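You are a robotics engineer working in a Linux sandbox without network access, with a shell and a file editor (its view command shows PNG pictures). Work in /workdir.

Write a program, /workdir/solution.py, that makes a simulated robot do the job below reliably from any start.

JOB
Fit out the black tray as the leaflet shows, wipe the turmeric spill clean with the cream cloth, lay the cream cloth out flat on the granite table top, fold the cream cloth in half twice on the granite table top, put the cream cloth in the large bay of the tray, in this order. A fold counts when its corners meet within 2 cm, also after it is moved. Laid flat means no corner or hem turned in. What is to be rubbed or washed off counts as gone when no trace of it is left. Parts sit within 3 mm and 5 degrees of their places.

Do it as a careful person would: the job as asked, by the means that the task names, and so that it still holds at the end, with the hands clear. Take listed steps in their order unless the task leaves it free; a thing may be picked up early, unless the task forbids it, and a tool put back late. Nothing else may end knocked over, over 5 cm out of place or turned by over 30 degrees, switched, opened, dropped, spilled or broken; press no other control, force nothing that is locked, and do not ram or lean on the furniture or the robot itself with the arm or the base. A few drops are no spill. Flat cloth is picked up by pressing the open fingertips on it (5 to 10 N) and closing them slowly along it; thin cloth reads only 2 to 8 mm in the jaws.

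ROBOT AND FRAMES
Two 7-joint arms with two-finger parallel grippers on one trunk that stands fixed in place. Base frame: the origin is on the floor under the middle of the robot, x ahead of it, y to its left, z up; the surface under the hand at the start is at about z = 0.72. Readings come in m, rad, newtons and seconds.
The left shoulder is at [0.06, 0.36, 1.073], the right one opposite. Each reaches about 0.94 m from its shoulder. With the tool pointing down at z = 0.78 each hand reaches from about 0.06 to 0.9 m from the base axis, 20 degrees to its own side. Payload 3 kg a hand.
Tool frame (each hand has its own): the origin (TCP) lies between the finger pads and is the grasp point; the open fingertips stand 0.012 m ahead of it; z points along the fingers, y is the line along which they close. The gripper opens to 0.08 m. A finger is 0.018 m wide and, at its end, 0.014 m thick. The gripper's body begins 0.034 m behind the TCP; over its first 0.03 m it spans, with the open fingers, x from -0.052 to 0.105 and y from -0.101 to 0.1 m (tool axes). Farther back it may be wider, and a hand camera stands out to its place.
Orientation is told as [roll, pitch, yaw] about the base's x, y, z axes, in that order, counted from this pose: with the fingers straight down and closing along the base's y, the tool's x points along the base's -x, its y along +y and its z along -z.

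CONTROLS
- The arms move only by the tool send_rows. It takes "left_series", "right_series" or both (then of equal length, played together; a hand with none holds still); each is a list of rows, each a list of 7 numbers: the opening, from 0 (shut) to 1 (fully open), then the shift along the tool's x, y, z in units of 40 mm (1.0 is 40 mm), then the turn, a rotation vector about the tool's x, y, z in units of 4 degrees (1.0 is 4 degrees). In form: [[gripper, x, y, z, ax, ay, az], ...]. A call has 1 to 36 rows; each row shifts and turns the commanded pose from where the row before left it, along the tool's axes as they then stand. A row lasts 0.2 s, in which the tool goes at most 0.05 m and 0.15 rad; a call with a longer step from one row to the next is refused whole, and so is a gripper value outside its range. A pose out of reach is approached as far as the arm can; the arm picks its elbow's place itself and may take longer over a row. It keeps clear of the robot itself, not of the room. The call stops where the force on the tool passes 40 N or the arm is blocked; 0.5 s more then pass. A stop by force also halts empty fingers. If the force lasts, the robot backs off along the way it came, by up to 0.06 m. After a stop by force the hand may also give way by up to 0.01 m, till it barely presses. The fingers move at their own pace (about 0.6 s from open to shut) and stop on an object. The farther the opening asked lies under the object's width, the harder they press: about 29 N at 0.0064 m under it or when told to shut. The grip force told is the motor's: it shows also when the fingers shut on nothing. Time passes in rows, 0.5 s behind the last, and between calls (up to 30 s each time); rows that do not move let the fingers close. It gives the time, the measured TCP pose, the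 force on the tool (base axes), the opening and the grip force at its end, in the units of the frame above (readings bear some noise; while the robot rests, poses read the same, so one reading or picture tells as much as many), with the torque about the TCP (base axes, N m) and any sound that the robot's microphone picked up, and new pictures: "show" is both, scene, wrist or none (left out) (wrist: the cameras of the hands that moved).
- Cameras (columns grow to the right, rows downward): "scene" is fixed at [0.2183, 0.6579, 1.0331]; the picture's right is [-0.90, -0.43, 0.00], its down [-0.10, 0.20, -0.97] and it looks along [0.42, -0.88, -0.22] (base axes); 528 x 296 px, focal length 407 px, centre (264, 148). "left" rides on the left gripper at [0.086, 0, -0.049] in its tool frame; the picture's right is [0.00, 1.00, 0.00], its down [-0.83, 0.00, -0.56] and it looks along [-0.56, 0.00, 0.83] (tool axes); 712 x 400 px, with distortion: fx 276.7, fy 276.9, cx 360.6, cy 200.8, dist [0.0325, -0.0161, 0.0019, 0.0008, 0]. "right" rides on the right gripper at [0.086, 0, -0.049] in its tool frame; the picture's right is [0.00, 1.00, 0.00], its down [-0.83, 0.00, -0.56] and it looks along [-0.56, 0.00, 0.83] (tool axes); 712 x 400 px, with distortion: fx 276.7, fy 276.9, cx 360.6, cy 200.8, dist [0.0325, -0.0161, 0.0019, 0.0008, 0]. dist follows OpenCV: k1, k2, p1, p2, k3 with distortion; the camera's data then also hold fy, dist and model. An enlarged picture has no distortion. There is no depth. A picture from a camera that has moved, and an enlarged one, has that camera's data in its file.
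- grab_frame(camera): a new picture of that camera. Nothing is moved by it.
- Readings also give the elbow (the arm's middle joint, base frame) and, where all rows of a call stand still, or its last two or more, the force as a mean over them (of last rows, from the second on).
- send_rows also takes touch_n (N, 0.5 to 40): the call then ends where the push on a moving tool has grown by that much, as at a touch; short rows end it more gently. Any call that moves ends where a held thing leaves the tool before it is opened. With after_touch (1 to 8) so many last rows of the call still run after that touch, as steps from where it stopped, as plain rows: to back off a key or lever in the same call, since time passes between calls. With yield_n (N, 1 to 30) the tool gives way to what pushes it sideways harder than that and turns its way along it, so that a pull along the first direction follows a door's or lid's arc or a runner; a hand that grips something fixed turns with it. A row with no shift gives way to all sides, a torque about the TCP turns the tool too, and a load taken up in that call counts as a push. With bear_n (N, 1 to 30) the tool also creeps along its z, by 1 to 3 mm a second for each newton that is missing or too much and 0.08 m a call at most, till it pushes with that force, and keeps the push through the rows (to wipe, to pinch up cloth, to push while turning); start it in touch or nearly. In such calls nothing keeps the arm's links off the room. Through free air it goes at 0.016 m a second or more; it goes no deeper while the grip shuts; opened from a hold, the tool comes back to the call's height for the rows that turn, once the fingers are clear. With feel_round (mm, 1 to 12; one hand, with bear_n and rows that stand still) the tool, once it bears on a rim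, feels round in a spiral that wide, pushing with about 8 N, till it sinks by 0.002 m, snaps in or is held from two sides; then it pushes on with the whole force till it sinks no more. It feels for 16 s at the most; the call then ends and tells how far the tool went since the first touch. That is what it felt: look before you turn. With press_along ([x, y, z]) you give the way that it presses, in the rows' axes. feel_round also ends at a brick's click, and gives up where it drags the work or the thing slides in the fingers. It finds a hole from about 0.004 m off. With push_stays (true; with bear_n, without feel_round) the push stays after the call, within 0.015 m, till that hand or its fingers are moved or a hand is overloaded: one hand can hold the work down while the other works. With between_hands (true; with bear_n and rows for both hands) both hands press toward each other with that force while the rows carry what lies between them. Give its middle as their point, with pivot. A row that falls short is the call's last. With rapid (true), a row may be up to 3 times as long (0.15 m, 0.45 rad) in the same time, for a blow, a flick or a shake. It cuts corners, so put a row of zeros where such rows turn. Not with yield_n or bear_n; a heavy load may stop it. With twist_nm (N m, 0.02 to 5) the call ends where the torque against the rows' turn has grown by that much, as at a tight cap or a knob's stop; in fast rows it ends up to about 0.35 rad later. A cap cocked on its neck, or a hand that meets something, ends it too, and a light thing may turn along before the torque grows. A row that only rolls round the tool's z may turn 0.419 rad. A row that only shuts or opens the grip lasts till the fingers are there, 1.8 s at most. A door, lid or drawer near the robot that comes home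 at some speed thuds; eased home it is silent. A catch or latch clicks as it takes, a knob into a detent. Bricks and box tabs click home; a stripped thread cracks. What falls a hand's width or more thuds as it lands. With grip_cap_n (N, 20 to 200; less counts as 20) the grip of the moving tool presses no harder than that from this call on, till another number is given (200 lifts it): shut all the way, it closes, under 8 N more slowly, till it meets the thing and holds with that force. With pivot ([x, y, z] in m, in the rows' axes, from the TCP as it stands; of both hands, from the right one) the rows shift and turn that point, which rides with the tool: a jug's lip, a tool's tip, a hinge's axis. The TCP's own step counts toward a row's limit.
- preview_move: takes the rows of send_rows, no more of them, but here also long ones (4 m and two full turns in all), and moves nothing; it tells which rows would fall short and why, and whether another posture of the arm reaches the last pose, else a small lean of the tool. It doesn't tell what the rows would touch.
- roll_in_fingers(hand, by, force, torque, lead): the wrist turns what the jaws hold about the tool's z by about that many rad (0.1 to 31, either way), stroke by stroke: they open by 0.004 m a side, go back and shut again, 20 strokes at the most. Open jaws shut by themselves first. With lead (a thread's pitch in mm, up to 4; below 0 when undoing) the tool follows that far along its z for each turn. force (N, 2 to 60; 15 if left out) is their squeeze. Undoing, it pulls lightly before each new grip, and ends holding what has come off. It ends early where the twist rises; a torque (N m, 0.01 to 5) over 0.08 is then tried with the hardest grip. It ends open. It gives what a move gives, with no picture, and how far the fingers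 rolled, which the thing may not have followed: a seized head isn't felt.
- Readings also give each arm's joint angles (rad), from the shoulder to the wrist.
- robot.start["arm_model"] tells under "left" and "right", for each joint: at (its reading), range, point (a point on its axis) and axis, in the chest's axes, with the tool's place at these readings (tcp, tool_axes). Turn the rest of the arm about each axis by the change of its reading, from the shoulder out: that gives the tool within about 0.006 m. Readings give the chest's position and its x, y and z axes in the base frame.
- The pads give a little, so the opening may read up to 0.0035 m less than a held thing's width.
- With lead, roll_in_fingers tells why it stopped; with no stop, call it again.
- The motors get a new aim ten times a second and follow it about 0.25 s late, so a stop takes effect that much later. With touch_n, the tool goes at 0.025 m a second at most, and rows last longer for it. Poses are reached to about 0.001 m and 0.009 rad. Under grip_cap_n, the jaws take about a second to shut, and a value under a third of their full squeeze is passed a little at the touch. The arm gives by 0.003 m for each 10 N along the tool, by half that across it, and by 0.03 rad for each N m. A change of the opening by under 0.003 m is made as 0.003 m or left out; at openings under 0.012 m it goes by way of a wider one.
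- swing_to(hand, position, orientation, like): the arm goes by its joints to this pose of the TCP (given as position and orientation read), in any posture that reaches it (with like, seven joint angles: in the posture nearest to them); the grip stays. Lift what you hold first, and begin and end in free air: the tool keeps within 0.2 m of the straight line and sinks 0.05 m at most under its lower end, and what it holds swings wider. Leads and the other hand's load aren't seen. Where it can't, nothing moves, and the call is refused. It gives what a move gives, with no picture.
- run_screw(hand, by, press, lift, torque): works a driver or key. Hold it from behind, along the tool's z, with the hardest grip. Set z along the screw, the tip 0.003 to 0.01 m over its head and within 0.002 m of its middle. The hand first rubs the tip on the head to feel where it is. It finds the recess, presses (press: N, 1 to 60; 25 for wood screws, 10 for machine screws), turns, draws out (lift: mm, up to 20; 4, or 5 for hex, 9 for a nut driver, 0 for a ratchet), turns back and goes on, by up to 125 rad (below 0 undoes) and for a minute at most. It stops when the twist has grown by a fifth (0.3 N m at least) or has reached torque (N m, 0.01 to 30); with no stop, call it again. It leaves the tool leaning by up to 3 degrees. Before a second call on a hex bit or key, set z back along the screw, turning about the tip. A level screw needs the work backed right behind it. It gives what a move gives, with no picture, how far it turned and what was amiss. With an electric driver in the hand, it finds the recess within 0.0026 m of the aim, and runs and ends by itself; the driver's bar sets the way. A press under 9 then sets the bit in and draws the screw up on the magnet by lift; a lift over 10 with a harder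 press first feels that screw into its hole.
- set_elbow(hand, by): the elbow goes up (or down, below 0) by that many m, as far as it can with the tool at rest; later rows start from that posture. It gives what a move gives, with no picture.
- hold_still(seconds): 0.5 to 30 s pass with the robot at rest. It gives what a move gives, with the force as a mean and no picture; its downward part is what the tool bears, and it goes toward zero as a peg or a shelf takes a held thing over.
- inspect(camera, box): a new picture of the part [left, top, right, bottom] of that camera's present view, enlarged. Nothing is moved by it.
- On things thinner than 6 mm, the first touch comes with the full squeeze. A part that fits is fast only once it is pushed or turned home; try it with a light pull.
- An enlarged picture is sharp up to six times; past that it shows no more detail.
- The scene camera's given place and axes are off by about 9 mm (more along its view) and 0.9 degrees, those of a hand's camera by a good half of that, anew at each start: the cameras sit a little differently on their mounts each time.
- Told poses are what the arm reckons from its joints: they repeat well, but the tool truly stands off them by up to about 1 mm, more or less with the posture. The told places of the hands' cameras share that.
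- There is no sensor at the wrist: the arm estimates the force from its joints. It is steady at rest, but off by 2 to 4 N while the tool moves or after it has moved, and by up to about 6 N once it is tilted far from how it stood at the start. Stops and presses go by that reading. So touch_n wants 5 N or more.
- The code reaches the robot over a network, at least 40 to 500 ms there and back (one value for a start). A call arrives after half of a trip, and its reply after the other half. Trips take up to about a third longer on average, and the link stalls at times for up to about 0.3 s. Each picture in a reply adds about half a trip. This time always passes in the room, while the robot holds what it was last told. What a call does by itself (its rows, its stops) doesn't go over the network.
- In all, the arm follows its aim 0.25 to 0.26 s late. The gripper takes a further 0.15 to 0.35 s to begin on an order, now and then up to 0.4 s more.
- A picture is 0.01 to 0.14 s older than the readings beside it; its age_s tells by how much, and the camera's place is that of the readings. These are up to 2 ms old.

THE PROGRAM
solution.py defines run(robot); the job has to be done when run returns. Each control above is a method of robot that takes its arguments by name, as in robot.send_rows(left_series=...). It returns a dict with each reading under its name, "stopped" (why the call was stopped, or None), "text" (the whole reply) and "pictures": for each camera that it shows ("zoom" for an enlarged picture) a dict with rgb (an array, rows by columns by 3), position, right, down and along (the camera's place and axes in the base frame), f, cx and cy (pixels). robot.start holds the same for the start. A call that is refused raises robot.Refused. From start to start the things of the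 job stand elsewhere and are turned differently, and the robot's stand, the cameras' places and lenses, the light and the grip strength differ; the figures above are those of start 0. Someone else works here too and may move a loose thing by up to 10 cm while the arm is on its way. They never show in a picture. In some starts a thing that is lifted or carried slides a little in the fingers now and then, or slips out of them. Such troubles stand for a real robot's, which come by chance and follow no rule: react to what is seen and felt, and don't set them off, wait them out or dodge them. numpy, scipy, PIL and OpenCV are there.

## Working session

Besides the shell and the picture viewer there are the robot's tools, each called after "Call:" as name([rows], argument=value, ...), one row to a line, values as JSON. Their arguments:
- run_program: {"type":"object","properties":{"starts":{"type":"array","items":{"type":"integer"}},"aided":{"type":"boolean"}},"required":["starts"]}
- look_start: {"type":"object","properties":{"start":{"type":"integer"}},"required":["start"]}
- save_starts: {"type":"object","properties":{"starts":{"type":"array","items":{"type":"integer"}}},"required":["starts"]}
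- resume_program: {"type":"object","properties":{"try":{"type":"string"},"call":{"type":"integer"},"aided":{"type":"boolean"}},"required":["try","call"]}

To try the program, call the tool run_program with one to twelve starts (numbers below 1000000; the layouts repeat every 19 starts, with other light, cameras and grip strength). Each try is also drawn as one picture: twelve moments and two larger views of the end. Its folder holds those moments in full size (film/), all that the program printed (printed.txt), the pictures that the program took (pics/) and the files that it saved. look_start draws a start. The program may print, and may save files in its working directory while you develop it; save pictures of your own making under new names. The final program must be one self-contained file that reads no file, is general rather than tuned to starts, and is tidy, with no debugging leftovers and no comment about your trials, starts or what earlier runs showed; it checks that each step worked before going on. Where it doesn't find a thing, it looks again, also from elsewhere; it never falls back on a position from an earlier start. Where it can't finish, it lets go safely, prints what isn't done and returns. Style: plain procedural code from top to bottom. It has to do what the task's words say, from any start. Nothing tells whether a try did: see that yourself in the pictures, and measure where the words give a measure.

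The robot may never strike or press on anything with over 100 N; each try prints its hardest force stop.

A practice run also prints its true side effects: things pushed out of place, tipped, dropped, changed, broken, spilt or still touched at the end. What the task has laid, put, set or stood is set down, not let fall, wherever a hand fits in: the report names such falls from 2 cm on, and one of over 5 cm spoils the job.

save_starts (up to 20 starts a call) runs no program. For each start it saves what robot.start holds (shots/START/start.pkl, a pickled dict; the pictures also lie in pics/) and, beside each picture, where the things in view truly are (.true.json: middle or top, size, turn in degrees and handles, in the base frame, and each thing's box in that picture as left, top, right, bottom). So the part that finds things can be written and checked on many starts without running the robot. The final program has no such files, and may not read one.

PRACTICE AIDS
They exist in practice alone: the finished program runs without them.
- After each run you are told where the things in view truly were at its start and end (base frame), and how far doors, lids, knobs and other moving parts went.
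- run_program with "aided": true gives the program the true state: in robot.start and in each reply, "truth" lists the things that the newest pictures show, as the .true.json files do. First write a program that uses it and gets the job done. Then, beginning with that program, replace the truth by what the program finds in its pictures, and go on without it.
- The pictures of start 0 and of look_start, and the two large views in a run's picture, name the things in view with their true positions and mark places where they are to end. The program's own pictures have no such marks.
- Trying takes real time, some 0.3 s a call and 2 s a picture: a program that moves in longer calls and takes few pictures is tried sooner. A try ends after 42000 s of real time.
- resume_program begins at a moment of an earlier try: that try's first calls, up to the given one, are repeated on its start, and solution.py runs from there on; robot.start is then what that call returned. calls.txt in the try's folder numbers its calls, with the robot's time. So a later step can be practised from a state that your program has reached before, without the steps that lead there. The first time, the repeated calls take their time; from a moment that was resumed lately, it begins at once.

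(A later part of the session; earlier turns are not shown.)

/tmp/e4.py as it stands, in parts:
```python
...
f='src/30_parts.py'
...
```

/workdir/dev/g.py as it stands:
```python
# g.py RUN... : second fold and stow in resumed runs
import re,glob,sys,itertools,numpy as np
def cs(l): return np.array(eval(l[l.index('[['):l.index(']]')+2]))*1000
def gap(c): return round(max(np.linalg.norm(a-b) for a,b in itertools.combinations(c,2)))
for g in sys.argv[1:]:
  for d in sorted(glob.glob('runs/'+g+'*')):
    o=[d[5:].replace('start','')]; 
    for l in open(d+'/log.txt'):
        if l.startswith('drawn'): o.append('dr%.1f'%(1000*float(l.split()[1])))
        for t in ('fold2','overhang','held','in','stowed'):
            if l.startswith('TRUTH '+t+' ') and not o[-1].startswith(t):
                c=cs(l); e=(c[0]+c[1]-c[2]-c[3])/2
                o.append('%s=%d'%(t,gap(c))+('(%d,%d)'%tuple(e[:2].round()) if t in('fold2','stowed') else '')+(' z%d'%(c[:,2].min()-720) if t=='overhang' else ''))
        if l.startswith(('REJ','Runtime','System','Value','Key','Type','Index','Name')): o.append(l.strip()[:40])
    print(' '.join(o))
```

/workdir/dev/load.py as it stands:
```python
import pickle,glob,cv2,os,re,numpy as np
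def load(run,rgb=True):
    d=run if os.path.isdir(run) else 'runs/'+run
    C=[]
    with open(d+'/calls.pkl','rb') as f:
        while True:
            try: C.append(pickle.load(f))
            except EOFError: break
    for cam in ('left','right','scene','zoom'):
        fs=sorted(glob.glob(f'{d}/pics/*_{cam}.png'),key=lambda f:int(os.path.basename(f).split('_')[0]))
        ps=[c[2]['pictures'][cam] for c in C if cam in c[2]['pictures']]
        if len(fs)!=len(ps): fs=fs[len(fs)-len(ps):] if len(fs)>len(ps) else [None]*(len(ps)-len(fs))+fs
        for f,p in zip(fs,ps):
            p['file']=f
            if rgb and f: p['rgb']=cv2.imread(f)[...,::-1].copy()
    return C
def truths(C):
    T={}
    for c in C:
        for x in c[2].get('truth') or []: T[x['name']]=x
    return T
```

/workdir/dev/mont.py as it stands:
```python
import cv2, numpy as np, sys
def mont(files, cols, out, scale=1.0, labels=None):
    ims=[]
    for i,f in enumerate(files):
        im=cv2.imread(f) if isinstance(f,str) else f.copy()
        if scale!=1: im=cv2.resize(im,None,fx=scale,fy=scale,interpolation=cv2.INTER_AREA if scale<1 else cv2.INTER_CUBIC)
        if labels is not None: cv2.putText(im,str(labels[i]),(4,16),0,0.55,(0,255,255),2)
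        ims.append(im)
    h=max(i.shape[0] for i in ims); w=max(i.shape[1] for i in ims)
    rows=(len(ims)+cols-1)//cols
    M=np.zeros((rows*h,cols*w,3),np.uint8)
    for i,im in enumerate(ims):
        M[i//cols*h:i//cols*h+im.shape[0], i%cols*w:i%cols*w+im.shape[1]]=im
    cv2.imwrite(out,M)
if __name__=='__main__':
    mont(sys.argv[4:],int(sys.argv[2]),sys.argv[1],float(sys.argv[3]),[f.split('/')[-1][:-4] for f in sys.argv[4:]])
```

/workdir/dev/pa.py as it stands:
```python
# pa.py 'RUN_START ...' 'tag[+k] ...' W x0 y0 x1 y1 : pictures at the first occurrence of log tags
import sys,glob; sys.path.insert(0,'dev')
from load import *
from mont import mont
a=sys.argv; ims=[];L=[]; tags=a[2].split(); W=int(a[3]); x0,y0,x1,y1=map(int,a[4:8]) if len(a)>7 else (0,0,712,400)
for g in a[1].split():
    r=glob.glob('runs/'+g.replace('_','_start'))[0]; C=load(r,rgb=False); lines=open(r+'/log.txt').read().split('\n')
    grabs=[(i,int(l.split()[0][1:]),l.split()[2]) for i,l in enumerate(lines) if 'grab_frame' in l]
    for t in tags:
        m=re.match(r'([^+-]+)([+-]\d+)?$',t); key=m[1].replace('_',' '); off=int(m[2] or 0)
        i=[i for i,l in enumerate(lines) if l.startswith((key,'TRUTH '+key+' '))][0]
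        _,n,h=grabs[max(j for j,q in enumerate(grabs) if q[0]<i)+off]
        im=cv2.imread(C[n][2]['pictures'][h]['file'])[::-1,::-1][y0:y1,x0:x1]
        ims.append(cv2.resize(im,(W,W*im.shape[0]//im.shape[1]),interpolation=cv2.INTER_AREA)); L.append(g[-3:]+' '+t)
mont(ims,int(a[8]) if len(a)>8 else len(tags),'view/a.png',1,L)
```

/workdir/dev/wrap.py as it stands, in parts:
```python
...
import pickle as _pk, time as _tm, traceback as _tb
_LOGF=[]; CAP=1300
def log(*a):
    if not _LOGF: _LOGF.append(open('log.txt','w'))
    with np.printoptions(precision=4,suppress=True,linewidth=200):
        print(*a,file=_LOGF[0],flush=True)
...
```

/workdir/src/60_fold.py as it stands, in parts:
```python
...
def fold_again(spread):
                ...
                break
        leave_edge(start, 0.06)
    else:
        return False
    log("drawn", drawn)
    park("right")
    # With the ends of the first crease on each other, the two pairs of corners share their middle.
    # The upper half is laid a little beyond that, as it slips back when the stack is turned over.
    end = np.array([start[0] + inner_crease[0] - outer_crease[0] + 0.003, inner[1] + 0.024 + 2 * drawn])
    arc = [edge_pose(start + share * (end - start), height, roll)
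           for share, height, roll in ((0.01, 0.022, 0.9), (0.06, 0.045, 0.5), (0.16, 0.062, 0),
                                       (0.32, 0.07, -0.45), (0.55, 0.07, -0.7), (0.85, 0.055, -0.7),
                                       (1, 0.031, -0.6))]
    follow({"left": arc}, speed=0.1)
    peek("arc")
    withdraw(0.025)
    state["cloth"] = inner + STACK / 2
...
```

View /workdir/view/a.png

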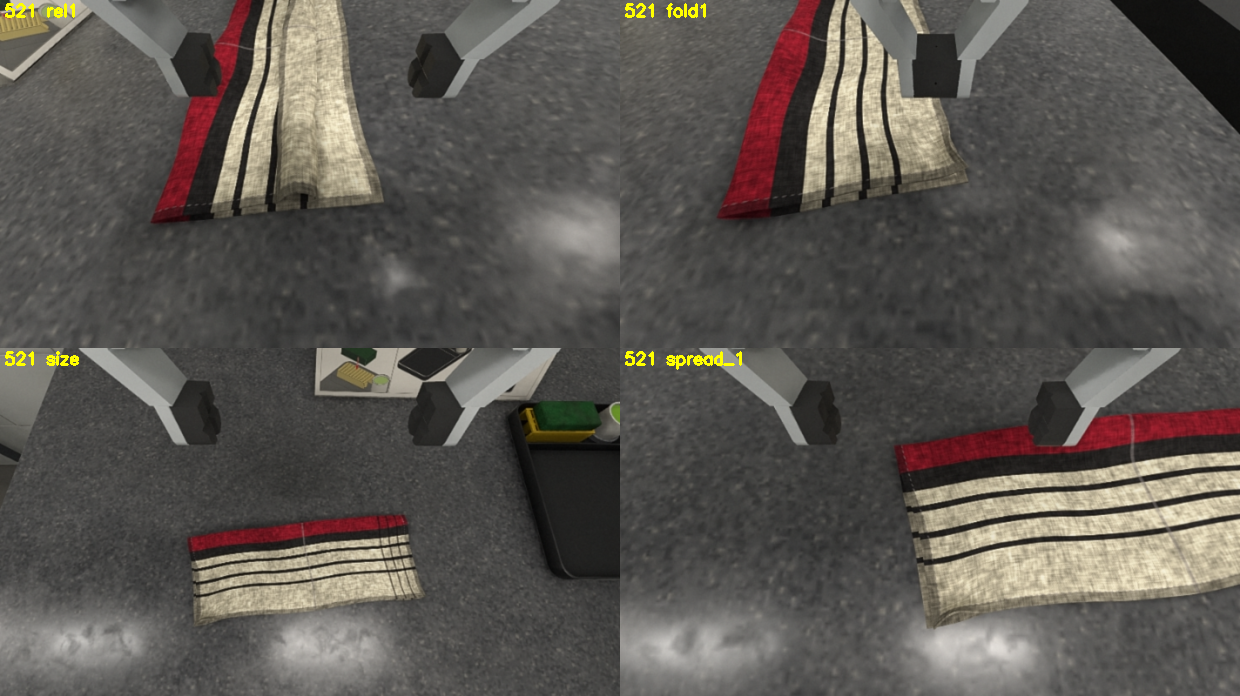

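```bash
cd /workdir; sed -i 's/inner\[1\] + 0.024 + 2 \* drawn/inner[1] + 0.027 + 2 * drawn/' src/60_fold.py; sed -i 's/CAP=1300/CAP=1800/' dev/wrap.py; dev/build.sh
```

```text
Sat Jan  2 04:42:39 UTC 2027
```

Call:
run_program(starts=[528,529,530,531,532,533,534,535,536,537,538,539], aided=true)

```text
start 528: the program ran to its end; ended at 524 s after 295 calls; force stops 0; side effects: none; picture: runs/140_start528/film.png
truly, at the start (base frame, m): yellow rack middle [0.791, -0.035, 0.734], turned 85.0 degrees; white soap tub middle [0.738, 0.125, 0.742], turned -113.0 degrees; green scourer middle [0.633, -0.111, 0.73], turned 153.0 degrees; cream cloth middle [0.634, 0.313, 0.725], its own corners [[0.633, 0.348, 0.725], [0.47, 0.189, 0.724], [0.558, 0.323, 0.722], [0.803, 0.436, 0.721]], 57% lying open; turmeric spill middle [0.59, -0.05, 0.72], turned -90.0 degrees; granite table top top [0.65, -0.05, 0.72], turned -90.0 degrees; large bay of the tray top [0.602, -0.385, 0.724], turned -90.0 degrees; black tray middle [0.645, -0.385, 0.733], turned -90.0 degrees; leaflet middle [0.949, 0.029, 0.853], turned -87.0 degrees
truly, at the end (base frame, m): yellow rack middle [0.76, -0.351, 0.738], turned 90.0 degrees; white soap tub middle [0.76, -0.451, 0.746], turned -53.0 degrees; green scourer middle [0.76, -0.351, 0.762], turned 90.0 degrees; cream cloth middle [0.604, -0.385, 0.729], its own corners [[0.52, -0.455, 0.728], [0.522, -0.455, 0.727], [0.524, -0.45, 0.726], [0.53, -0.453, 0.725]], 27% lying open; granite table top top [0.65, -0.05, 0.72], turned -90.0 degrees; large bay of the tray top [0.601, -0.388, 0.724], turned -90.0 degrees; black tray middle [0.644, -0.388, 0.733], turned -90.0 degrees
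The job is done.

start 529: the program ran to its end; ended at 546 s after 279 calls; force stops 0; side effects: none; picture: runs/140_start529/film.png
truly, at the start (base frame, m): yellow rack middle [0.681, -0.094, 0.734], turned -116.0 degrees; white soap tub middle [0.694, 0.186, 0.742], turned -79.0 degrees; green scourer middle [0.617, 0.11, 0.73], turned 97.0 degrees; cream cloth middle [0.634, 0.366, 0.725], its own corners [[0.636, 0.4, 0.725], [0.462, 0.253, 0.724], [0.559, 0.381, 0.722], [0.812, 0.475, 0.721]], 56% lying open; turmeric spill middle [0.59, 0.05, 0.72], turned -90.0 degrees; granite table top top [0.65, 0.05, 0.72], turned -90.0 degrees; large bay of the tray top [0.602, -0.285, 0.724], turned -90.0 degrees; black tray middle [0.645, -0.285, 0.733], turned -90.0 degrees; leaflet middle [0.94, 0.049, 0.853], turned -90.0 degrees
truly, at the end (base frame, m): yellow rack middle [0.761, -0.251, 0.738], turned -90.0 degrees; white soap tub middle [0.76, -0.352, 0.746], turned -19.0 degrees; green scourer middle [0.762, -0.25, 0.762], turned 90.0 degrees; cream cloth middle [0.605, -0.284, 0.729], its own corners [[0.522, -0.353, 0.73], [0.522, -0.354, 0.728], [0.525, -0.35, 0.726], [0.531, -0.355, 0.725]], 27% lying open; granite table top top [0.65, 0.05, 0.72], turned -90.0 degrees; large bay of the tray top [0.603, -0.286, 0.724], turned -90.0 degrees; black tray middle [0.645, -0.287, 0.733], turned -90.0 degrees
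The job is done.

start 530: the program ran to its end; ended at 463 s after 267 calls; force stops 0; side effects: none; picture: runs/140_start530/film.png
truly, at the start (base frame, m): yellow rack middle [0.64, -0.149, 0.734], turned -113.0 degrees; white soap tub middle [0.628, 0.026, 0.742], turned -90.0 degrees; green scourer middle [0.712, 0.002, 0.73], turned 104.0 degrees; cream cloth middle [0.606, 0.27, 0.725], its own corners [[0.609, 0.304, 0.725], [0.431, 0.162, 0.724], [0.531, 0.287, 0.722], [0.786, 0.375, 0.721]], 56% lying open; turmeric spill middle [0.59, -0.05, 0.72], turned -90.0 degrees; granite table top top [0.65, -0.05, 0.72], turned -90.0 degrees; large bay of the tray top [0.602, -0.385, 0.724], turned -90.0 degrees; black tray middle [0.645, -0.385, 0.733], turned -90.0 degrees; leaflet middle [0.895, -0.011, 0.853], turned -90.0 degrees
truly, at the end (base frame, m): yellow rack middle [0.758, -0.351, 0.738], turned -90.0 degrees; white soap tub middle [0.757, -0.451, 0.746], turned -82.0 degrees; green scourer middle [0.759, -0.35, 0.762], turned 90.0 degrees; cream cloth middle [0.602, -0.38, 0.729], its own corners [[0.522, -0.45, 0.729], [0.522, -0.453, 0.727], [0.52, -0.445, 0.727], [0.527, -0.451, 0.725]], 26% lying open; granite table top top [0.65, -0.05, 0.72], turned -90.0 degrees; large bay of the tray top [0.6, -0.386, 0.724], turned -90.0 degrees; black tray middle [0.642, -0.386, 0.733], turned -90.0 degrees
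The job is done.

start 531: the program ran to its end; ended at 682 s after 353 calls; force stops 0; side effects: none; picture: runs/140_start531/film.png
truly, at the start (base frame, m): yellow rack middle [0.69, -0.14, 0.734], turned -123.0 degrees; white soap tub middle [0.747, 0.043, 0.742], turned -96.0 degrees; green scourer middle [0.813, -0.139, 0.73], turned -1.0 degrees; cream cloth middle [0.659, 0.281, 0.725], its own corners [[0.667, 0.314, 0.725], [0.468, 0.203, 0.724], [0.588, 0.31, 0.722], [0.854, 0.356, 0.721]], 57% lying open; turmeric spill middle [0.64, -0.05, 0.72], turned -90.0 degrees; granite table top top [0.7, -0.05, 0.72], turned -90.0 degrees; large bay of the tray top [0.653, -0.385, 0.724], turned -90.0 degrees; black tray middle [0.695, -0.385, 0.733], turned -90.0 degrees; leaflet middle [0.982, -0.038, 0.853], turned -87.0 degrees
truly, at the end (base frame, m): yellow rack middle [0.808, -0.351, 0.738], turned -90.0 degrees; white soap tub middle [0.807, -0.452, 0.746], turned -28.0 degrees; green scourer middle [0.808, -0.35, 0.762], turned 90.0 degrees; cream cloth middle [0.653, -0.383, 0.729], its own corners [[0.572, -0.456, 0.733], [0.571, -0.456, 0.726], [0.568, -0.445, 0.727], [0.575, -0.45, 0.725]], 27% lying open; granite table top top [0.7, -0.05, 0.72], turned -90.0 degrees; large bay of the tray top [0.65, -0.386, 0.724], turned -90.0 degrees; black tray middle [0.692, -0.387, 0.733], turned -90.0 degrees
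The job is done.

start 532: the program ran to its end; ended at 535 s after 273 calls; force stops 0; side effects: none; picture: runs/140_start532/film.png
truly, at the start (base frame, m): yellow rack middle [0.742, -0.272, 0.734], turned -100.0 degrees; white soap tub middle [0.706, -0.069, 0.742], turned -57.0 degrees; green scourer middle [0.601, -0.287, 0.73], turned 88.0 degrees; cream cloth middle [0.582, 0.195, 0.725], its own corners [[0.594, 0.227, 0.725], [0.382, 0.143, 0.724], [0.515, 0.233, 0.722], [0.785, 0.244, 0.721]], 57% lying open; turmeric spill middle [0.59, -0.15, 0.72], turned -90.0 degrees; granite table top top [0.65, -0.15, 0.72], turned -90.0 degrees; large bay of the tray top [0.602, -0.485, 0.724], turned -90.0 degrees; black tray middle [0.645, -0.485, 0.733], turned -90.0 degrees; leaflet middle [0.934, -0.135, 0.853], turned -96.0 degrees
truly, at the end (base frame, m): yellow rack middle [0.766, -0.45, 0.738], turned -92.0 degrees; white soap tub middle [0.762, -0.551, 0.746], turned -43.0 degrees; green scourer middle [0.765, -0.45, 0.762], turned 89.0 degrees; cream cloth middle [0.608, -0.481, 0.729], its own corners [[0.527, -0.548, 0.729], [0.527, -0.55, 0.727], [0.525, -0.546, 0.726], [0.53, -0.547, 0.725]], 27% lying open; granite table top top [0.65, -0.15, 0.72], turned -90.0 degrees; large bay of the tray top [0.606, -0.482, 0.724], turned -92.0 degrees; black tray middle [0.648, -0.484, 0.733], turned -92.0 degrees
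The job is done.

start 533: the program ran to its end; ended at 546 s after 274 calls; force stops 0; side effects: none; picture: runs/140_start533/film.png
truly, at the start (base frame, m): yellow rack middle [0.654, -0.241, 0.734], turned 118.0 degrees; white soap tub middle [0.707, 0.032, 0.742], turned -92.0 degrees; green scourer middle [0.743, -0.107, 0.73], turned -44.0 degrees; cream cloth middle [0.601, 0.231, 0.725], its own corners [[0.607, 0.264, 0.725], [0.416, 0.141, 0.724], [0.528, 0.255, 0.722], [0.79, 0.32, 0.721]], 57% lying open; turmeric spill middle [0.59, -0.1, 0.72], turned -90.0 degrees; granite table top top [0.65, -0.1, 0.72], turned -90.0 degrees; large bay of the tray top [0.602, -0.435, 0.724], turned -90.0 degrees; black tray middle [0.645, -0.435, 0.733], turned -90.0 degrees
truly, at the end (base frame, m): yellow rack middle [0.763, -0.399, 0.738], turned 90.0 degrees; white soap tub middle [0.763, -0.5, 0.746], turned -80.0 degrees; green scourer middle [0.763, -0.399, 0.762], turned -89.0 degrees; cream cloth middle [0.605, -0.437, 0.729], its own corners [[0.521, -0.508, 0.729], [0.521, -0.506, 0.728], [0.53, -0.505, 0.726], [0.536, -0.509, 0.725]], 27% lying open; granite table top top [0.65, -0.1, 0.72], turned -90.0 degrees; large bay of the tray top [0.604, -0.437, 0.724], turned -90.0 degrees; black tray middle [0.647, -0.437, 0.733], turned -90.0 degrees
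The job is done.

start 534: the program ran to its end; ended at 625 s after 307 calls; force stops 0; side effects: none; picture: runs/140_start534/film.png
truly, at the start (base frame, m): yellow rack middle [0.761, 0.063, 0.734], turned 108.0 degrees; white soap tub middle [0.686, 0.175, 0.742], turned -104.0 degrees; green scourer middle [0.632, -0.002, 0.73], turned -79.0 degrees; cream cloth middle [0.642, 0.349, 0.725], its own corners [[0.645, 0.381, 0.724], [0.47, 0.236, 0.724], [0.566, 0.363, 0.722], [0.818, 0.461, 0.721]], 57% lying open; turmeric spill middle [0.59, 0.05, 0.72], turned -90.0 degrees; granite table top top [0.65, 0.05, 0.72], turned -90.0 degrees; large bay of the tray top [0.602, -0.285, 0.724], turned -90.0 degrees; black tray middle [0.645, -0.285, 0.733], turned -90.0 degrees; leaflet middle [0.955, 0.001, 0.853], turned -92.0 degrees
truly, at the end (base frame, m): yellow rack middle [0.761, -0.25, 0.738], turned 90.0 degrees; white soap tub middle [0.76, -0.35, 0.746], turned -45.0 degrees; green scourer middle [0.761, -0.25, 0.762], turned -90.0 degrees; cream cloth middle [0.604, -0.284, 0.729], its own corners [[0.523, -0.351, 0.737], [0.526, -0.354, 0.736], [0.527, -0.354, 0.727], [0.535, -0.355, 0.726]], 26% lying open; granite table top top [0.65, 0.05, 0.72], turned -90.0 degrees; large bay of the tray top [0.602, -0.286, 0.724], turned -90.0 degrees; black tray middle [0.644, -0.286, 0.733], turned -90.0 degrees
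The job is done.

start 535: the program ran to its end; ended at 495 s after 268 calls; force stops 0; side effects: none; picture: runs/140_start535/film.png
truly, at the start (base frame, m): yellow rack middle [0.659, -0.189, 0.734], turned -89.0 degrees; white soap tub middle [0.586, -0.081, 0.742], turned 144.0 degrees; green scourer middle [0.732, -0.041, 0.73], turned -5.0 degrees; cream cloth middle [0.632, 0.264, 0.725], its own corners [[0.646, 0.295, 0.725], [0.431, 0.216, 0.724], [0.567, 0.303, 0.722], [0.836, 0.307, 0.721]], 57% lying open; turmeric spill middle [0.64, -0.05, 0.72], turned -90.0 degrees; granite table top top [0.7, -0.05, 0.72], turned -90.0 degrees; large bay of the tray top [0.653, -0.385, 0.724], turned -90.0 degrees; black tray middle [0.695, -0.385, 0.733], turned -90.0 degrees
truly, at the end (base frame, m): yellow rack middle [0.81, -0.347, 0.738], turned -90.0 degrees; white soap tub middle [0.81, -0.448, 0.746], turned 159.0 degrees; green scourer middle [0.809, -0.347, 0.762], turned 90.0 degrees; cream cloth middle [0.652, -0.387, 0.729], its own corners [[0.57, -0.458, 0.733], [0.572, -0.461, 0.728], [0.576, -0.459, 0.726], [0.583, -0.46, 0.725]], 27% lying open; granite table top top [0.7, -0.05, 0.72], turned -90.0 degrees; large bay of the tray top [0.652, -0.384, 0.724], turned -90.0 degrees; black tray middle [0.694, -0.384, 0.733], turned -90.0 degrees
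The job is done.

start 536: the program ran to its end; ended at 518 s after 280 calls; force stops 0; side effects: none; picture: runs/140_start536/film.png
truly, at the start (base frame, m): yellow rack middle [0.673, -0.198, 0.734], turned -48.0 degrees; white soap tub middle [0.771, -0.067, 0.742], turned 74.0 degrees; green scourer middle [0.572, -0.03, 0.73], turned 109.0 degrees; cream cloth middle [0.604, 0.243, 0.725], its own corners [[0.595, 0.276, 0.725], [0.472, 0.083, 0.724], [0.528, 0.234, 0.722], [0.74, 0.4, 0.721]], 56% lying open; turmeric spill middle [0.59, -0.1, 0.72], turned -90.0 degrees; granite table top top [0.65, -0.1, 0.72], turned -90.0 degrees; large bay of the tray top [0.603, -0.435, 0.724], turned -90.0 degrees; black tray middle [0.645, -0.435, 0.733], turned -90.0 degrees
truly, at the end (base frame, m): yellow rack middle [0.757, -0.401, 0.738], turned -90.0 degrees; white soap tub middle [0.757, -0.501, 0.746], turned 103.0 degrees; green scourer middle [0.758, -0.4, 0.762], turned 90.0 degrees; cream cloth middle [0.602, -0.435, 0.729], its own corners [[0.519, -0.504, 0.731], [0.519, -0.505, 0.726], [0.517, -0.496, 0.727], [0.523, -0.499, 0.725]], 27% lying open; granite table top top [0.65, -0.1, 0.72], turned -90.0 degrees; large bay of the tray top [0.598, -0.436, 0.724], turned -90.0 degrees; black tray middle [0.641, -0.436, 0.733], turned -90.0 degrees
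The job is done.

start 537: the program ran to its end; ended at 496 s after 282 calls; force stops 0; side effects: none; picture: runs/140_start537/film.png
truly, at the start (base frame, m): yellow rack middle [0.586, -0.119, 0.734], turned 1.0 degrees; white soap tub middle [0.559, 0.0, 0.742], turned -94.0 degrees; green scourer middle [0.778, -0.011, 0.73], turned -40.0 degrees; cream cloth middle [0.642, 0.249, 0.725], its own corners [[0.645, 0.281, 0.724], [0.47, 0.136, 0.724], [0.566, 0.263, 0.722], [0.818, 0.361, 0.721]], 57% lying open; turmeric spill middle [0.59, -0.05, 0.72], turned -90.0 degrees; granite table top top [0.65, -0.05, 0.72], turned -90.0 degrees; large bay of the tray top [0.602, -0.385, 0.724], turned -90.0 degrees; black tray middle [0.645, -0.385, 0.733], turned -90.0 degrees
truly, at the end (base frame, m): yellow rack middle [0.76, -0.351, 0.738], turned 90.0 degrees; white soap tub middle [0.76, -0.45, 0.746], turned -80.0 degrees; green scourer middle [0.76, -0.35, 0.762], turned 90.0 degrees; cream cloth middle [0.603, -0.385, 0.73], its own corners [[0.52, -0.452, 0.733], [0.523, -0.455, 0.728], [0.524, -0.454, 0.726], [0.531, -0.454, 0.725]], 27% lying open; granite table top top [0.65, -0.05, 0.72], turned -90.0 degrees; large bay of the tray top [0.602, -0.387, 0.724], turned -90.0 degrees; black tray middle [0.644, -0.387, 0.733], turned -90.0 degrees
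The job is done.

start 538: the program ran to its end; ended at 585 s after 284 calls; force stops 0; side effects: none; picture: runs/140_start538/film.png
truly, at the start (base frame, m): yellow rack middle [0.657, -0.221, 0.734], turned 53.0 degrees; white soap tub middle [0.827, -0.237, 0.742], turned -45.0 degrees; green scourer middle [0.822, -0.022, 0.73], turned 19.0 degrees; cream cloth middle [0.68, 0.24, 0.725], its own corners [[0.683, 0.274, 0.725], [0.503, 0.134, 0.724], [0.606, 0.258, 0.722], [0.862, 0.343, 0.721]], 57% lying open; turmeric spill middle [0.64, -0.1, 0.72], turned -90.0 degrees; granite table top top [0.7, -0.1, 0.72], turned -90.0 degrees; large bay of the tray top [0.652, -0.435, 0.724], turned -90.0 degrees; black tray middle [0.695, -0.435, 0.733], turned -90.0 degrees; leaflet middle [1.016, -0.109, 0.853], turned -92.0 degrees
truly, at the end (base frame, m): yellow rack middle [0.812, -0.4, 0.738], turned 90.0 degrees; white soap tub middle [0.811, -0.5, 0.746], turned -15.0 degrees; green scourer middle [0.812, -0.399, 0.762], turned -90.0 degrees; cream cloth middle [0.654, -0.438, 0.729], its own corners [[0.573, -0.505, 0.729], [0.573, -0.507, 0.727], [0.575, -0.505, 0.726], [0.578, -0.507, 0.725]], 27% lying open; granite table top top [0.7, -0.1, 0.72], turned -90.0 degrees; large bay of the tray top [0.653, -0.437, 0.724], turned -90.0 degrees; black tray middle [0.696, -0.437, 0.733], turned -90.0 degrees
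The job is done.

start 539: the program ran to its end; ended at 482 s after 267 calls; force stops 0; side effects: none; picture: runs/140_start539/film.png
truly, at the start (base frame, m): yellow rack middle [0.624, -0.198, 0.734], turned 25.0 degrees; white soap tub middle [0.537, -0.059, 0.742], turned -44.0 degrees; green scourer middle [0.724, -0.085, 0.73], turned -25.0 degrees; cream cloth middle [0.584, 0.253, 0.725], its own corners [[0.577, 0.286, 0.725], [0.443, 0.102, 0.724], [0.507, 0.249, 0.722], [0.728, 0.404, 0.721]], 57% lying open; turmeric spill middle [0.59, -0.05, 0.72], turned -90.0 degrees; granite table top top [0.65, -0.05, 0.72], turned -90.0 degrees; large bay of the tray top [0.603, -0.385, 0.724], turned -90.0 degrees; black tray middle [0.645, -0.385, 0.733], turned -90.0 degrees
truly, at the end (base frame, m): yellow rack middle [0.76, -0.349, 0.738], turned 89.0 degrees; white soap tub middle [0.759, -0.449, 0.746], turned -30.0 degrees; green scourer middle [0.761, -0.35, 0.762], turned -91.0 degrees; cream cloth middle [0.602, -0.381, 0.729], its own corners [[0.519, -0.449, 0.728], [0.521, -0.451, 0.727], [0.525, -0.445, 0.726], [0.527, -0.45, 0.725]], 27% lying open; granite table top top [0.65, -0.05, 0.72], turned -90.0 degrees; large bay of the tray top [0.601, -0.384, 0.724], turned -91.0 degrees; black tray middle [0.644, -0.384, 0.733], turned -91.0 degrees
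The job is done.
```

```bash
cd /workdir; python3 dev/sm.py 140; python3 dev/g.py 140; python3 dev/f2.py 140
```

```text
528 | grasp5 st3 wipe1 | flat(5) q2 1.0 | L2,-4 R9,-3 =20 | f2=9 | END=11 | scr 0,0 | slip1
529 | grasp4 st3 wipe1 | flat(5) q2 1.0 | L4,-1 R3,-1 =11 | f2=7 | END=10 | scr 1,1
530 | grasp4 st3 wipe1 | flat(5) q2 1.0 | L6,-3 R1,-4 =13 | f2=11 | END=9 | scr 1,1
531 | grasp8 st3 wipe2 | flat(5) q2 1.0 | L7,0 R2,-3 =13 | f2=14 | END=13 | scr 0,1 | slip3
532 | grasp4 st3 wipe1 | flat(5) q2 1.0 | L3,-2 R3,-3 =12 | f2=12 | END=5 | scr -1,0
533 | grasp3 st3 wipe2 | flat(5) q2 1.0 | L15,-4 R9,-2 =26 | f2=11 | END=16 | scr 0,0
534 | grasp7 st3 wipe1 | flat(5) q2 0.99 | L3,1 R2,1 =11 | f2=7 | END=17 | scr 0,0 | slip1
535 | grasp3 st3 wipe2 | flat(5) q2 1.0 | L3,-1 R2,0 =11 | f2=7 | END=15 | scr -1,0
536 | grasp4 st3 wipe2 | flat(5) q2 1.0 | L4,-2 R3,-2 =12 | f2=22 | END=9 | scr 1,1 | slip1
537 | grasp4 st3 wipe1 | flat(5) q2 0.98 | L1,2 R3,0 =10 | f2=7 | END=14 | scr 0,1
538 | grasp4 st3 wipe2 | flat(5) q2 1.0 | L4,-4 R1,-2 =12 | f2=8 | END=7 | scr 0,1
539 | grasp3 st3 wipe1 | flat(5) q2 0.99 | L8,-3 R1,0 =11 | f2=11 | END=9 | scr 1,-1
140_528 dr-0.5 fold2=9(-6,-3) overhang=14 z-13 held=14 in=32 stowed=11(-6,-4)
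140_529 dr0.0 fold2=7(-2,-2) overhang=9 z-11 held=12 in=23 stowed=10(-6,-1)
140_530 dr-0.5 fold2=11(-6,2) overhang=13 z-11 held=10 in=26 stowed=9(-2,-4)
140_531 dr0.0 fold2=14(-10,2) overhang=16 z-11 held=15 in=24 stowed=13(0,-8)
140_532 dr0.0 fold2=12(-8,3) overhang=17 z-18 held=11 in=25 stowed=5(0,-2)
140_533 dr0.5 fold2=11(-3,-8) overhang=14 z-17 held=19 in=24 stowed=16(-12,0)
140_534 dr0.0 fold2=7(-3,0) overhang=12 z-13 held=22 in=24 stowed=17(-6,2)
140_535 dr0.0 fold2=7(-4,-3) overhang=13 z-21 held=19 in=14 stowed=15(-8,0)
140_536 dr0.0 fold2=22(-16,3) overhang=29 z-19 held=15 in=28 stowed=9(-1,-7)
140_537 dr-0.5 fold2=7(-4,0) overhang=10 z-9 held=19 in=14 stowed=14(-6,0)
140_538 dr0.0 fold2=8(-6,0) overhang=14 z-17 held=10 in=29 stowed=7(-4,0)
140_539 dr0.0 fold2=11(-6,-2) overhang=14 z-12 held=13 in=30 stowed=9(-6,-2)
140_528 2 e   6.0   3.0 dw   0 ds   2.8 dr -0.5 dsy  -3.0 stow d  -2.5   3.0
140_529 2 e   1.5   2.5 dw  -2 ds  -1.0 dr 0.0 dsy   0.8 stow d  -0.5   3.5
140_530 2 e   6.5  -1.5 dw  -1 ds   0.8 dr -0.5 dsy   0.8 stow d  -3.0   3.0
140_531 2 e   9.5  -2.0 dw   3 ds   2.0 dr 0.0 dsy  -0.8 stow d  -1.0   2.0
140_532 2 e   7.5  -3.0 dw  -3 ds  -3.5 dr 0.0 dsy   0.5 stow d  -5.0   3.5
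140_533 2 e   3.0   8.0 dw  -3 ds   0.8 dr 0.5 dsy   3.2 stow d  -3.0   4.0
140_534 2 e   3.0   0.5 dw  -1 ds   1.0 dr 0.0 dsy  -3.0 stow d  -5.0   6.0
140_535 2 e   3.5   3.0 dw  -2 ds   0.2 dr 0.0 dsy   0.2 stow d  -3.5   5.5
140_536 2 e  15.5  -3.0 dw  -1 ds  -3.0 dr 0.0 dsy   0.2 stow d  -8.5   4.0
140_537 2 e   4.0   0.5 dw  -3 ds  -2.0 dr -0.5 dsy  -0.5 stow d  -4.5   5.5
140_538 2 e   5.5  -0.5 dw  -3 ds  -2.5 dr 0.0 dsy   0.5 stow d  -5.5   4.0
140_539 2 e   6.5   1.5 dw   2 ds   1.8 dr 0.0 dsy   0.8 stow d  -4.0   4.5
```

```bash
cd /workdir; for r in 528 533 536; do grep -h '^TRUTH \(flat\|rel1\|s \|arc\|fold2\)\|^spread\|^size\|^beyond\|^hem' runs/140_start$r/log.txt | cut -c1-150;  grep -B1 '^strip' runs/140_start$r/log.txt | tail -2 | cut -c1-150; echo; done; python3 dev/pa.py '140_528 140_533 140_536' 'fold1 spread_1 spread_2' 420 0 0 712 400 3
```

```text
TRUTH flat [[0.44, -0.075, 0.721], [0.715, -0.086, 0.722], [0.722, 0.268, 0.721], [0.444, 0.274, 0.722]] 1.0 0.728
hem left [ 0.0015 -0.    ]
hem right [0. 0.]
TRUTH rel1 [[0.459, -0.081, 0.721], [0.518, -0.083, 0.723], [0.507, 0.273, 0.735], [0.462, 0.275, 0.722]] 0.51 0.74
beyond left 1
beyond right 0
TRUTH s [[0.4, -0.069, 0.721], [0.409, -0.072, 0.739], [0.467, 0.273, 0.728], [0.465, 0.277, 0.722]] 0.52 0.739
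size [-1. -9. -1.  5.]
spread 1 [ 6 10] 5.8 0.37 0.38
spread 2 [22 -5] 11.3 0.12 0.17
TRUTH arc [[0.455, 0.296, 0.721], [0.459, 0.295, 0.734], [0.467, 0.299, 0.741], [0.465, 0.3, 0.742]] 0.27 0.768
TRUTH fold2 [[0.455, 0.296, 0.721], [0.455, 0.295, 0.722], [0.463, 0.297, 0.724], [0.459, 0.3, 0.725]] 0.27 0.74
size [ 2. -5.  6.  6.]
spread 2 [14 13] 9.6 0.38 0.39
TRUTH fold2 [[0.455, 0.296, 0.721], [0.455, 0.295, 0.722], [0.463, 0.297, 0.724], [0.459, 0.3, 0.725]] 0.27 0.74
size [ 6. -5.  1.  6.]
spread 1 [2 1] 1.1 0.37 0.37
size [ 5. -5. -1.  5.]
spread 1 [1 0] 0.5 0.35 0.36
  #208 grab_frame left ([[0.455, 0.296, 0.721], [0.463, 0.296, 0.739], [0.457, 0.647, 0.728], [0.455, 0.649, 0.715]], 0.53) SPILL
strip [ 0.0004 -0.0027] 0.006245865530893013 0.35257946793262684

TRUTH flat [[0.432, -0.076, 0.721], [0.709, -0.087, 0.722], [0.715, 0.269, 0.721], [0.435, 0.272, 0.722]] 1.0 0.729
hem left [ 0.003 -0.   ]
hem right [ 0.0005 -0.    ]
TRUTH rel1 [[0.451, -0.082, 0.721], [0.46, -0.084, 0.736], [0.469, 0.269, 0.743], [0.454, 0.273, 0.722]] 0.53 0.743
beyond left 0
beyond right -9
TRUTH s [[0.451, -0.082, 0.721], [0.46, -0.084, 0.736], [0.469, 0.269, 0.743], [0.454, 0.273, 0.722]] 0.53 0.743
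size [ 1. -8. -2.  4.]
spread 1 [25 29] 19.1 0.2 0.26
spread 2 [16 22] 13.6 0.19 0.22
TRUTH arc [[0.453, 0.246, 0.721], [0.458, 0.244, 0.73], [0.467, 0.252, 0.739], [0.461, 0.254, 0.743]] 0.27 0.763
TRUTH fold2 [[0.453, 0.246, 0.721], [0.457, 0.244, 0.722], [0.461, 0.251, 0.724], [0.455, 0.255, 0.724]] 0.27 0.744
size [-0. -9.  3.  6.]
spread 2 [22 10] 12.1 0.36 0.36
TRUTH fold2 [[0.453, 0.246, 0.721], [0.457, 0.244, 0.722], [0.461, 0.251, 0.724], [0.455, 0.255, 0.724]] 0.27 0.744
size [ 1. -1. -4.  6.]
spread 1 [6 2] 3.2 0.36 0.37
size [ 1. -4.  1.  6.]
spread 1 [0 1] 0.5 0.38 0.39
  #185 grab_frame left ([[0.453, 0.246, 0.721], [0.462, 0.245, 0.736], [0.471, 0.597, 0.743], [0.456, 0.6, 0.715]], 0.53) SPILL
strip [-0.0011 -0.0018] 0.004305018237965363 0.3530521968181535

TRUTH flat [[0.439, -0.072, 0.721], [0.714, -0.081, 0.722], [0.726, 0.269, 0.721], [0.447, 0.277, 0.722]] 1.0 0.727
hem left [ 0.003  -0.0001]
hem right [ 0.0025 -0.0001]
TRUTH rel1 [[0.456, -0.073, 0.721], [0.466, -0.075, 0.739], [0.472, 0.278, 0.736], [0.466, 0.28, 0.722]] 0.52 0.739
beyond left -7
beyond right -17
TRUTH s [[0.453, -0.073, 0.721], [0.456, -0.075, 0.731], [0.47, 0.278, 0.733], [0.466, 0.28, 0.722]] 0.53 0.737
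size [-3. -6. -4.  6.]
spread 1 [7 6] 4.6 0.4 0.4
spread 2 [ 5 19] 9.8 0.27 0.27
TRUTH arc [[0.458, 0.25, 0.721], [0.459, 0.248, 0.728], [0.479, 0.246, 0.739], [0.473, 0.261, 0.764]] 0.27 0.77
TRUTH fold2 [[0.458, 0.25, 0.721], [0.459, 0.248, 0.726], [0.479, 0.244, 0.723], [0.469, 0.248, 0.736]] 0.28 0.739
size [ 4. -8.  8.  3.]
spread 2 [11 32] 16.9 0.36 0.36
TRUTH fold2 [[0.458, 0.25, 0.721], [0.459, 0.248, 0.726], [0.479, 0.244, 0.723], [0.469, 0.248, 0.736]] 0.28 0.739
size [ 9. -8.  0.  5.]
spread 1 [3 4] 2.5 0.4 0.4
size [  9. -11.   2.   4.]
spread 1 [2 4] 2.2 0.39 0.39
  #193 grab_frame left ([[0.457, 0.249, 0.721], [0.46, 0.247, 0.731], [0.46, 0.601, 0.733], [0.456, 0.601, 0.713]], 0.52) SPILL
strip [ 0.0007 -0.0026] 0.005339601330154764 0.35382996220269003
```

View /workdir/view/a.png

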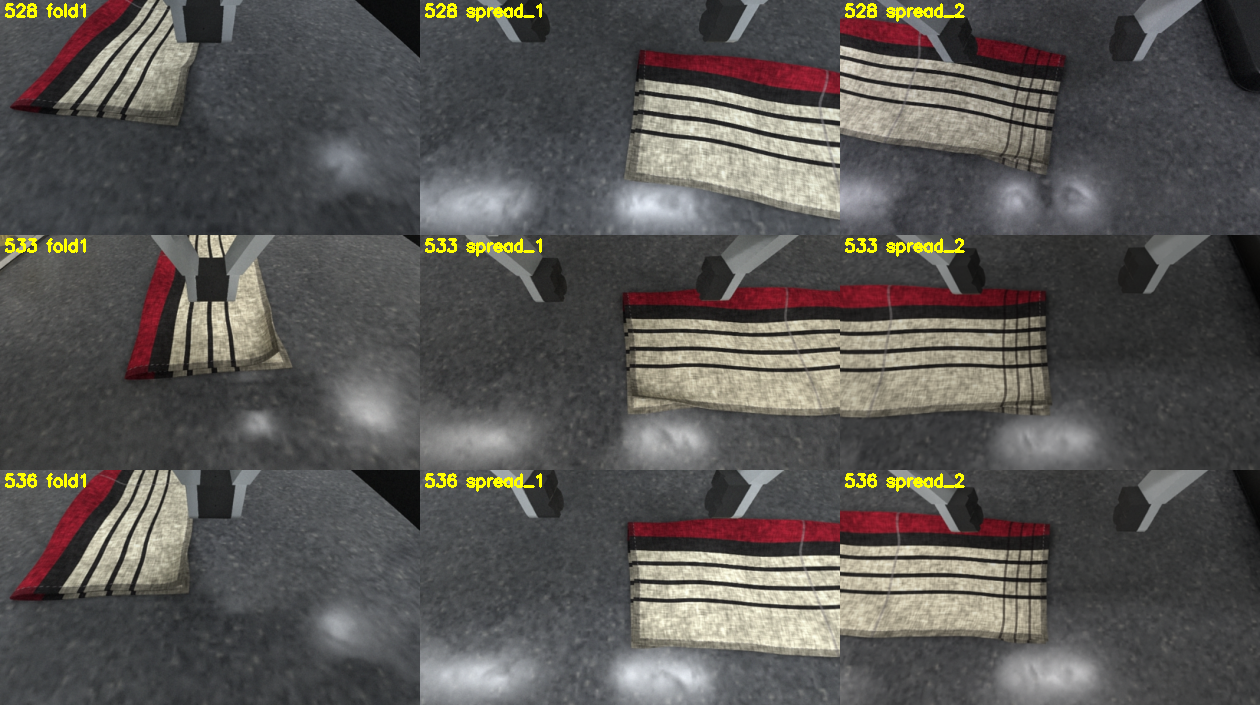

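```bash
cd /workdir; cat > dev/h.py <<'E'
import re,glob,sys,numpy as np
def cs(l): return np.array(eval(l[l.index('[['):l.index(']]')+2]))*1000
def P(l): return np.array(eval(re.search(r'L (\[.*?\])',l)[1]))*1000
for g in sys.argv[1:]:
  for d in sorted(glob.glob('runs/'+g+'*')):
    L=list(open(d+'/log.txt')); I=[i for i,l in enumerate(L) if l.startswith('TRUTH arc')]
    if not I: continue
    i=I[0]; j=max(k for k in range(i) if L[k].startswith('WIDTH'))
    a=P(L[j-1]); b=P(L[i-2]); pre=cs([l for l in L[:j] if 'grab_frame' in l][-1]); arc=cs(L[i]); f=cs([l for l in L[i:] if l.startswith('TRUTH fold2')][0])
    o=np.argsort(pre[:,1]); inn=sorted(o[:2],key=lambda k:pre[k,2]); out=sorted(o[2:],key=lambda k:pre[k,2])
    st=[l for l in L[:j] if l.startswith('strip')][-1].split(']')[1].split()
    print(d[5:],'turn %5.1f'%(354*float(st[0])),'hand dx %5.1f'%(b[0]-a[0]),'inset %4.0f'%(a[0]-pre[out[0],0]),'pre out-in (bot,top)',(pre[out,0]-pre[inn[0],0]).round(),'in top',round(pre[inn[1],0]-pre[inn[0],0]),'arc',(arc[out,0]-arc[inn[0],0]).round(),'fold2',(f[out,0]-f[inn[0],0]).round(),round(f[inn[1],0]-f[inn[0],0]))
E
python3 dev/h.py 136 137 138 139 140
```

```text
136_start523 turn   0.9 hand dx  -2.4 inset   62 pre out-in (bot,top) [3. 3.] in top 0 arc [ 9. 11.] fold2 [0. 4.] 0
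137_start526 turn  -1.1 hand dx   6.3 inset   70 pre out-in (bot,top) [-3.  3.] in top 4 arc [12. 16.] fold2 [ 4. 11.] 1
138_start475 turn   0.6 hand dx   5.4 inset   70 pre out-in (bot,top) [-4.  0.] in top 3 arc [ 6. 13.] fold2 [2. 6.] 1
139_start517 turn  -0.1 hand dx   5.6 inset   66 pre out-in (bot,top) [-3. -1.] in top 2 arc [ 9. 13.] fold2 [3. 5.] 0
140_start528 turn   2.2 hand dx   4.1 inset   68 pre out-in (bot,top) [0. 2.] in top 8 arc [10. 12.] fold2 [4. 8.] 0
140_start529 turn   1.2 hand dx   2.9 inset   70 pre out-in (bot,top) [-3.  2.] in top 3 arc [ 6. 10.] fold2 [-1.  5.] 1
140_start530 turn  -2.4 hand dx   9.6 inset   70 pre out-in (bot,top) [-8. -2.] in top 1 arc [ 8. 12.] fold2 [3. 9.] -1
140_start531 turn   0.3 hand dx  10.3 inset   69 pre out-in (bot,top) [-5.  1.] in top 2 arc [11. 16.] fold2 [ 7. 13.] 1
140_start532 turn   0.7 hand dx   5.8 inset   68 pre out-in (bot,top) [-1.  3.] in top 3 arc [11. 17.] fold2 [6. 9.] 0
140_start533 turn   1.5 hand dx   0.0 inset   64 pre out-in (bot,top) [ 3. 18.] in top 9 arc [ 8. 14.] fold2 [2. 8.] 4
140_start534 turn   2.9 hand dx   0.3 inset   66 pre out-in (bot,top) [0. 3.] in top 2 arc [4. 9.] fold2 [1. 2.] -3
140_start535 turn   5.9 hand dx   0.0 inset   64 pre out-in (bot,top) [4. 7.] in top 2 arc [ 7. 10.] fold2 [3. 4.] 0
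140_start536 turn   1.9 hand dx   8.1 inset   67 pre out-in (bot,top) [-1.  3.] in top 3 arc [15. 21.] fold2 [11. 21.] 1
140_start537 turn  -2.6 hand dx   4.6 inset   65 pre out-in (bot,top) [-3. -2.] in top 3 arc [6. 8.] fold2 [4. 4.] 0
140_start538 turn  -1.8 hand dx   5.3 inset   66 pre out-in (bot,top) [-4.  0.] in top 2 arc [ 4. 14.] fold2 [3. 7.] -1
140_start539 turn  -7.6 hand dx   8.5 inset   64 pre out-in (bot,top) [-7. -1.] in top 1 arc [ 5. 12.] fold2 [ 2. 10.] -1
```

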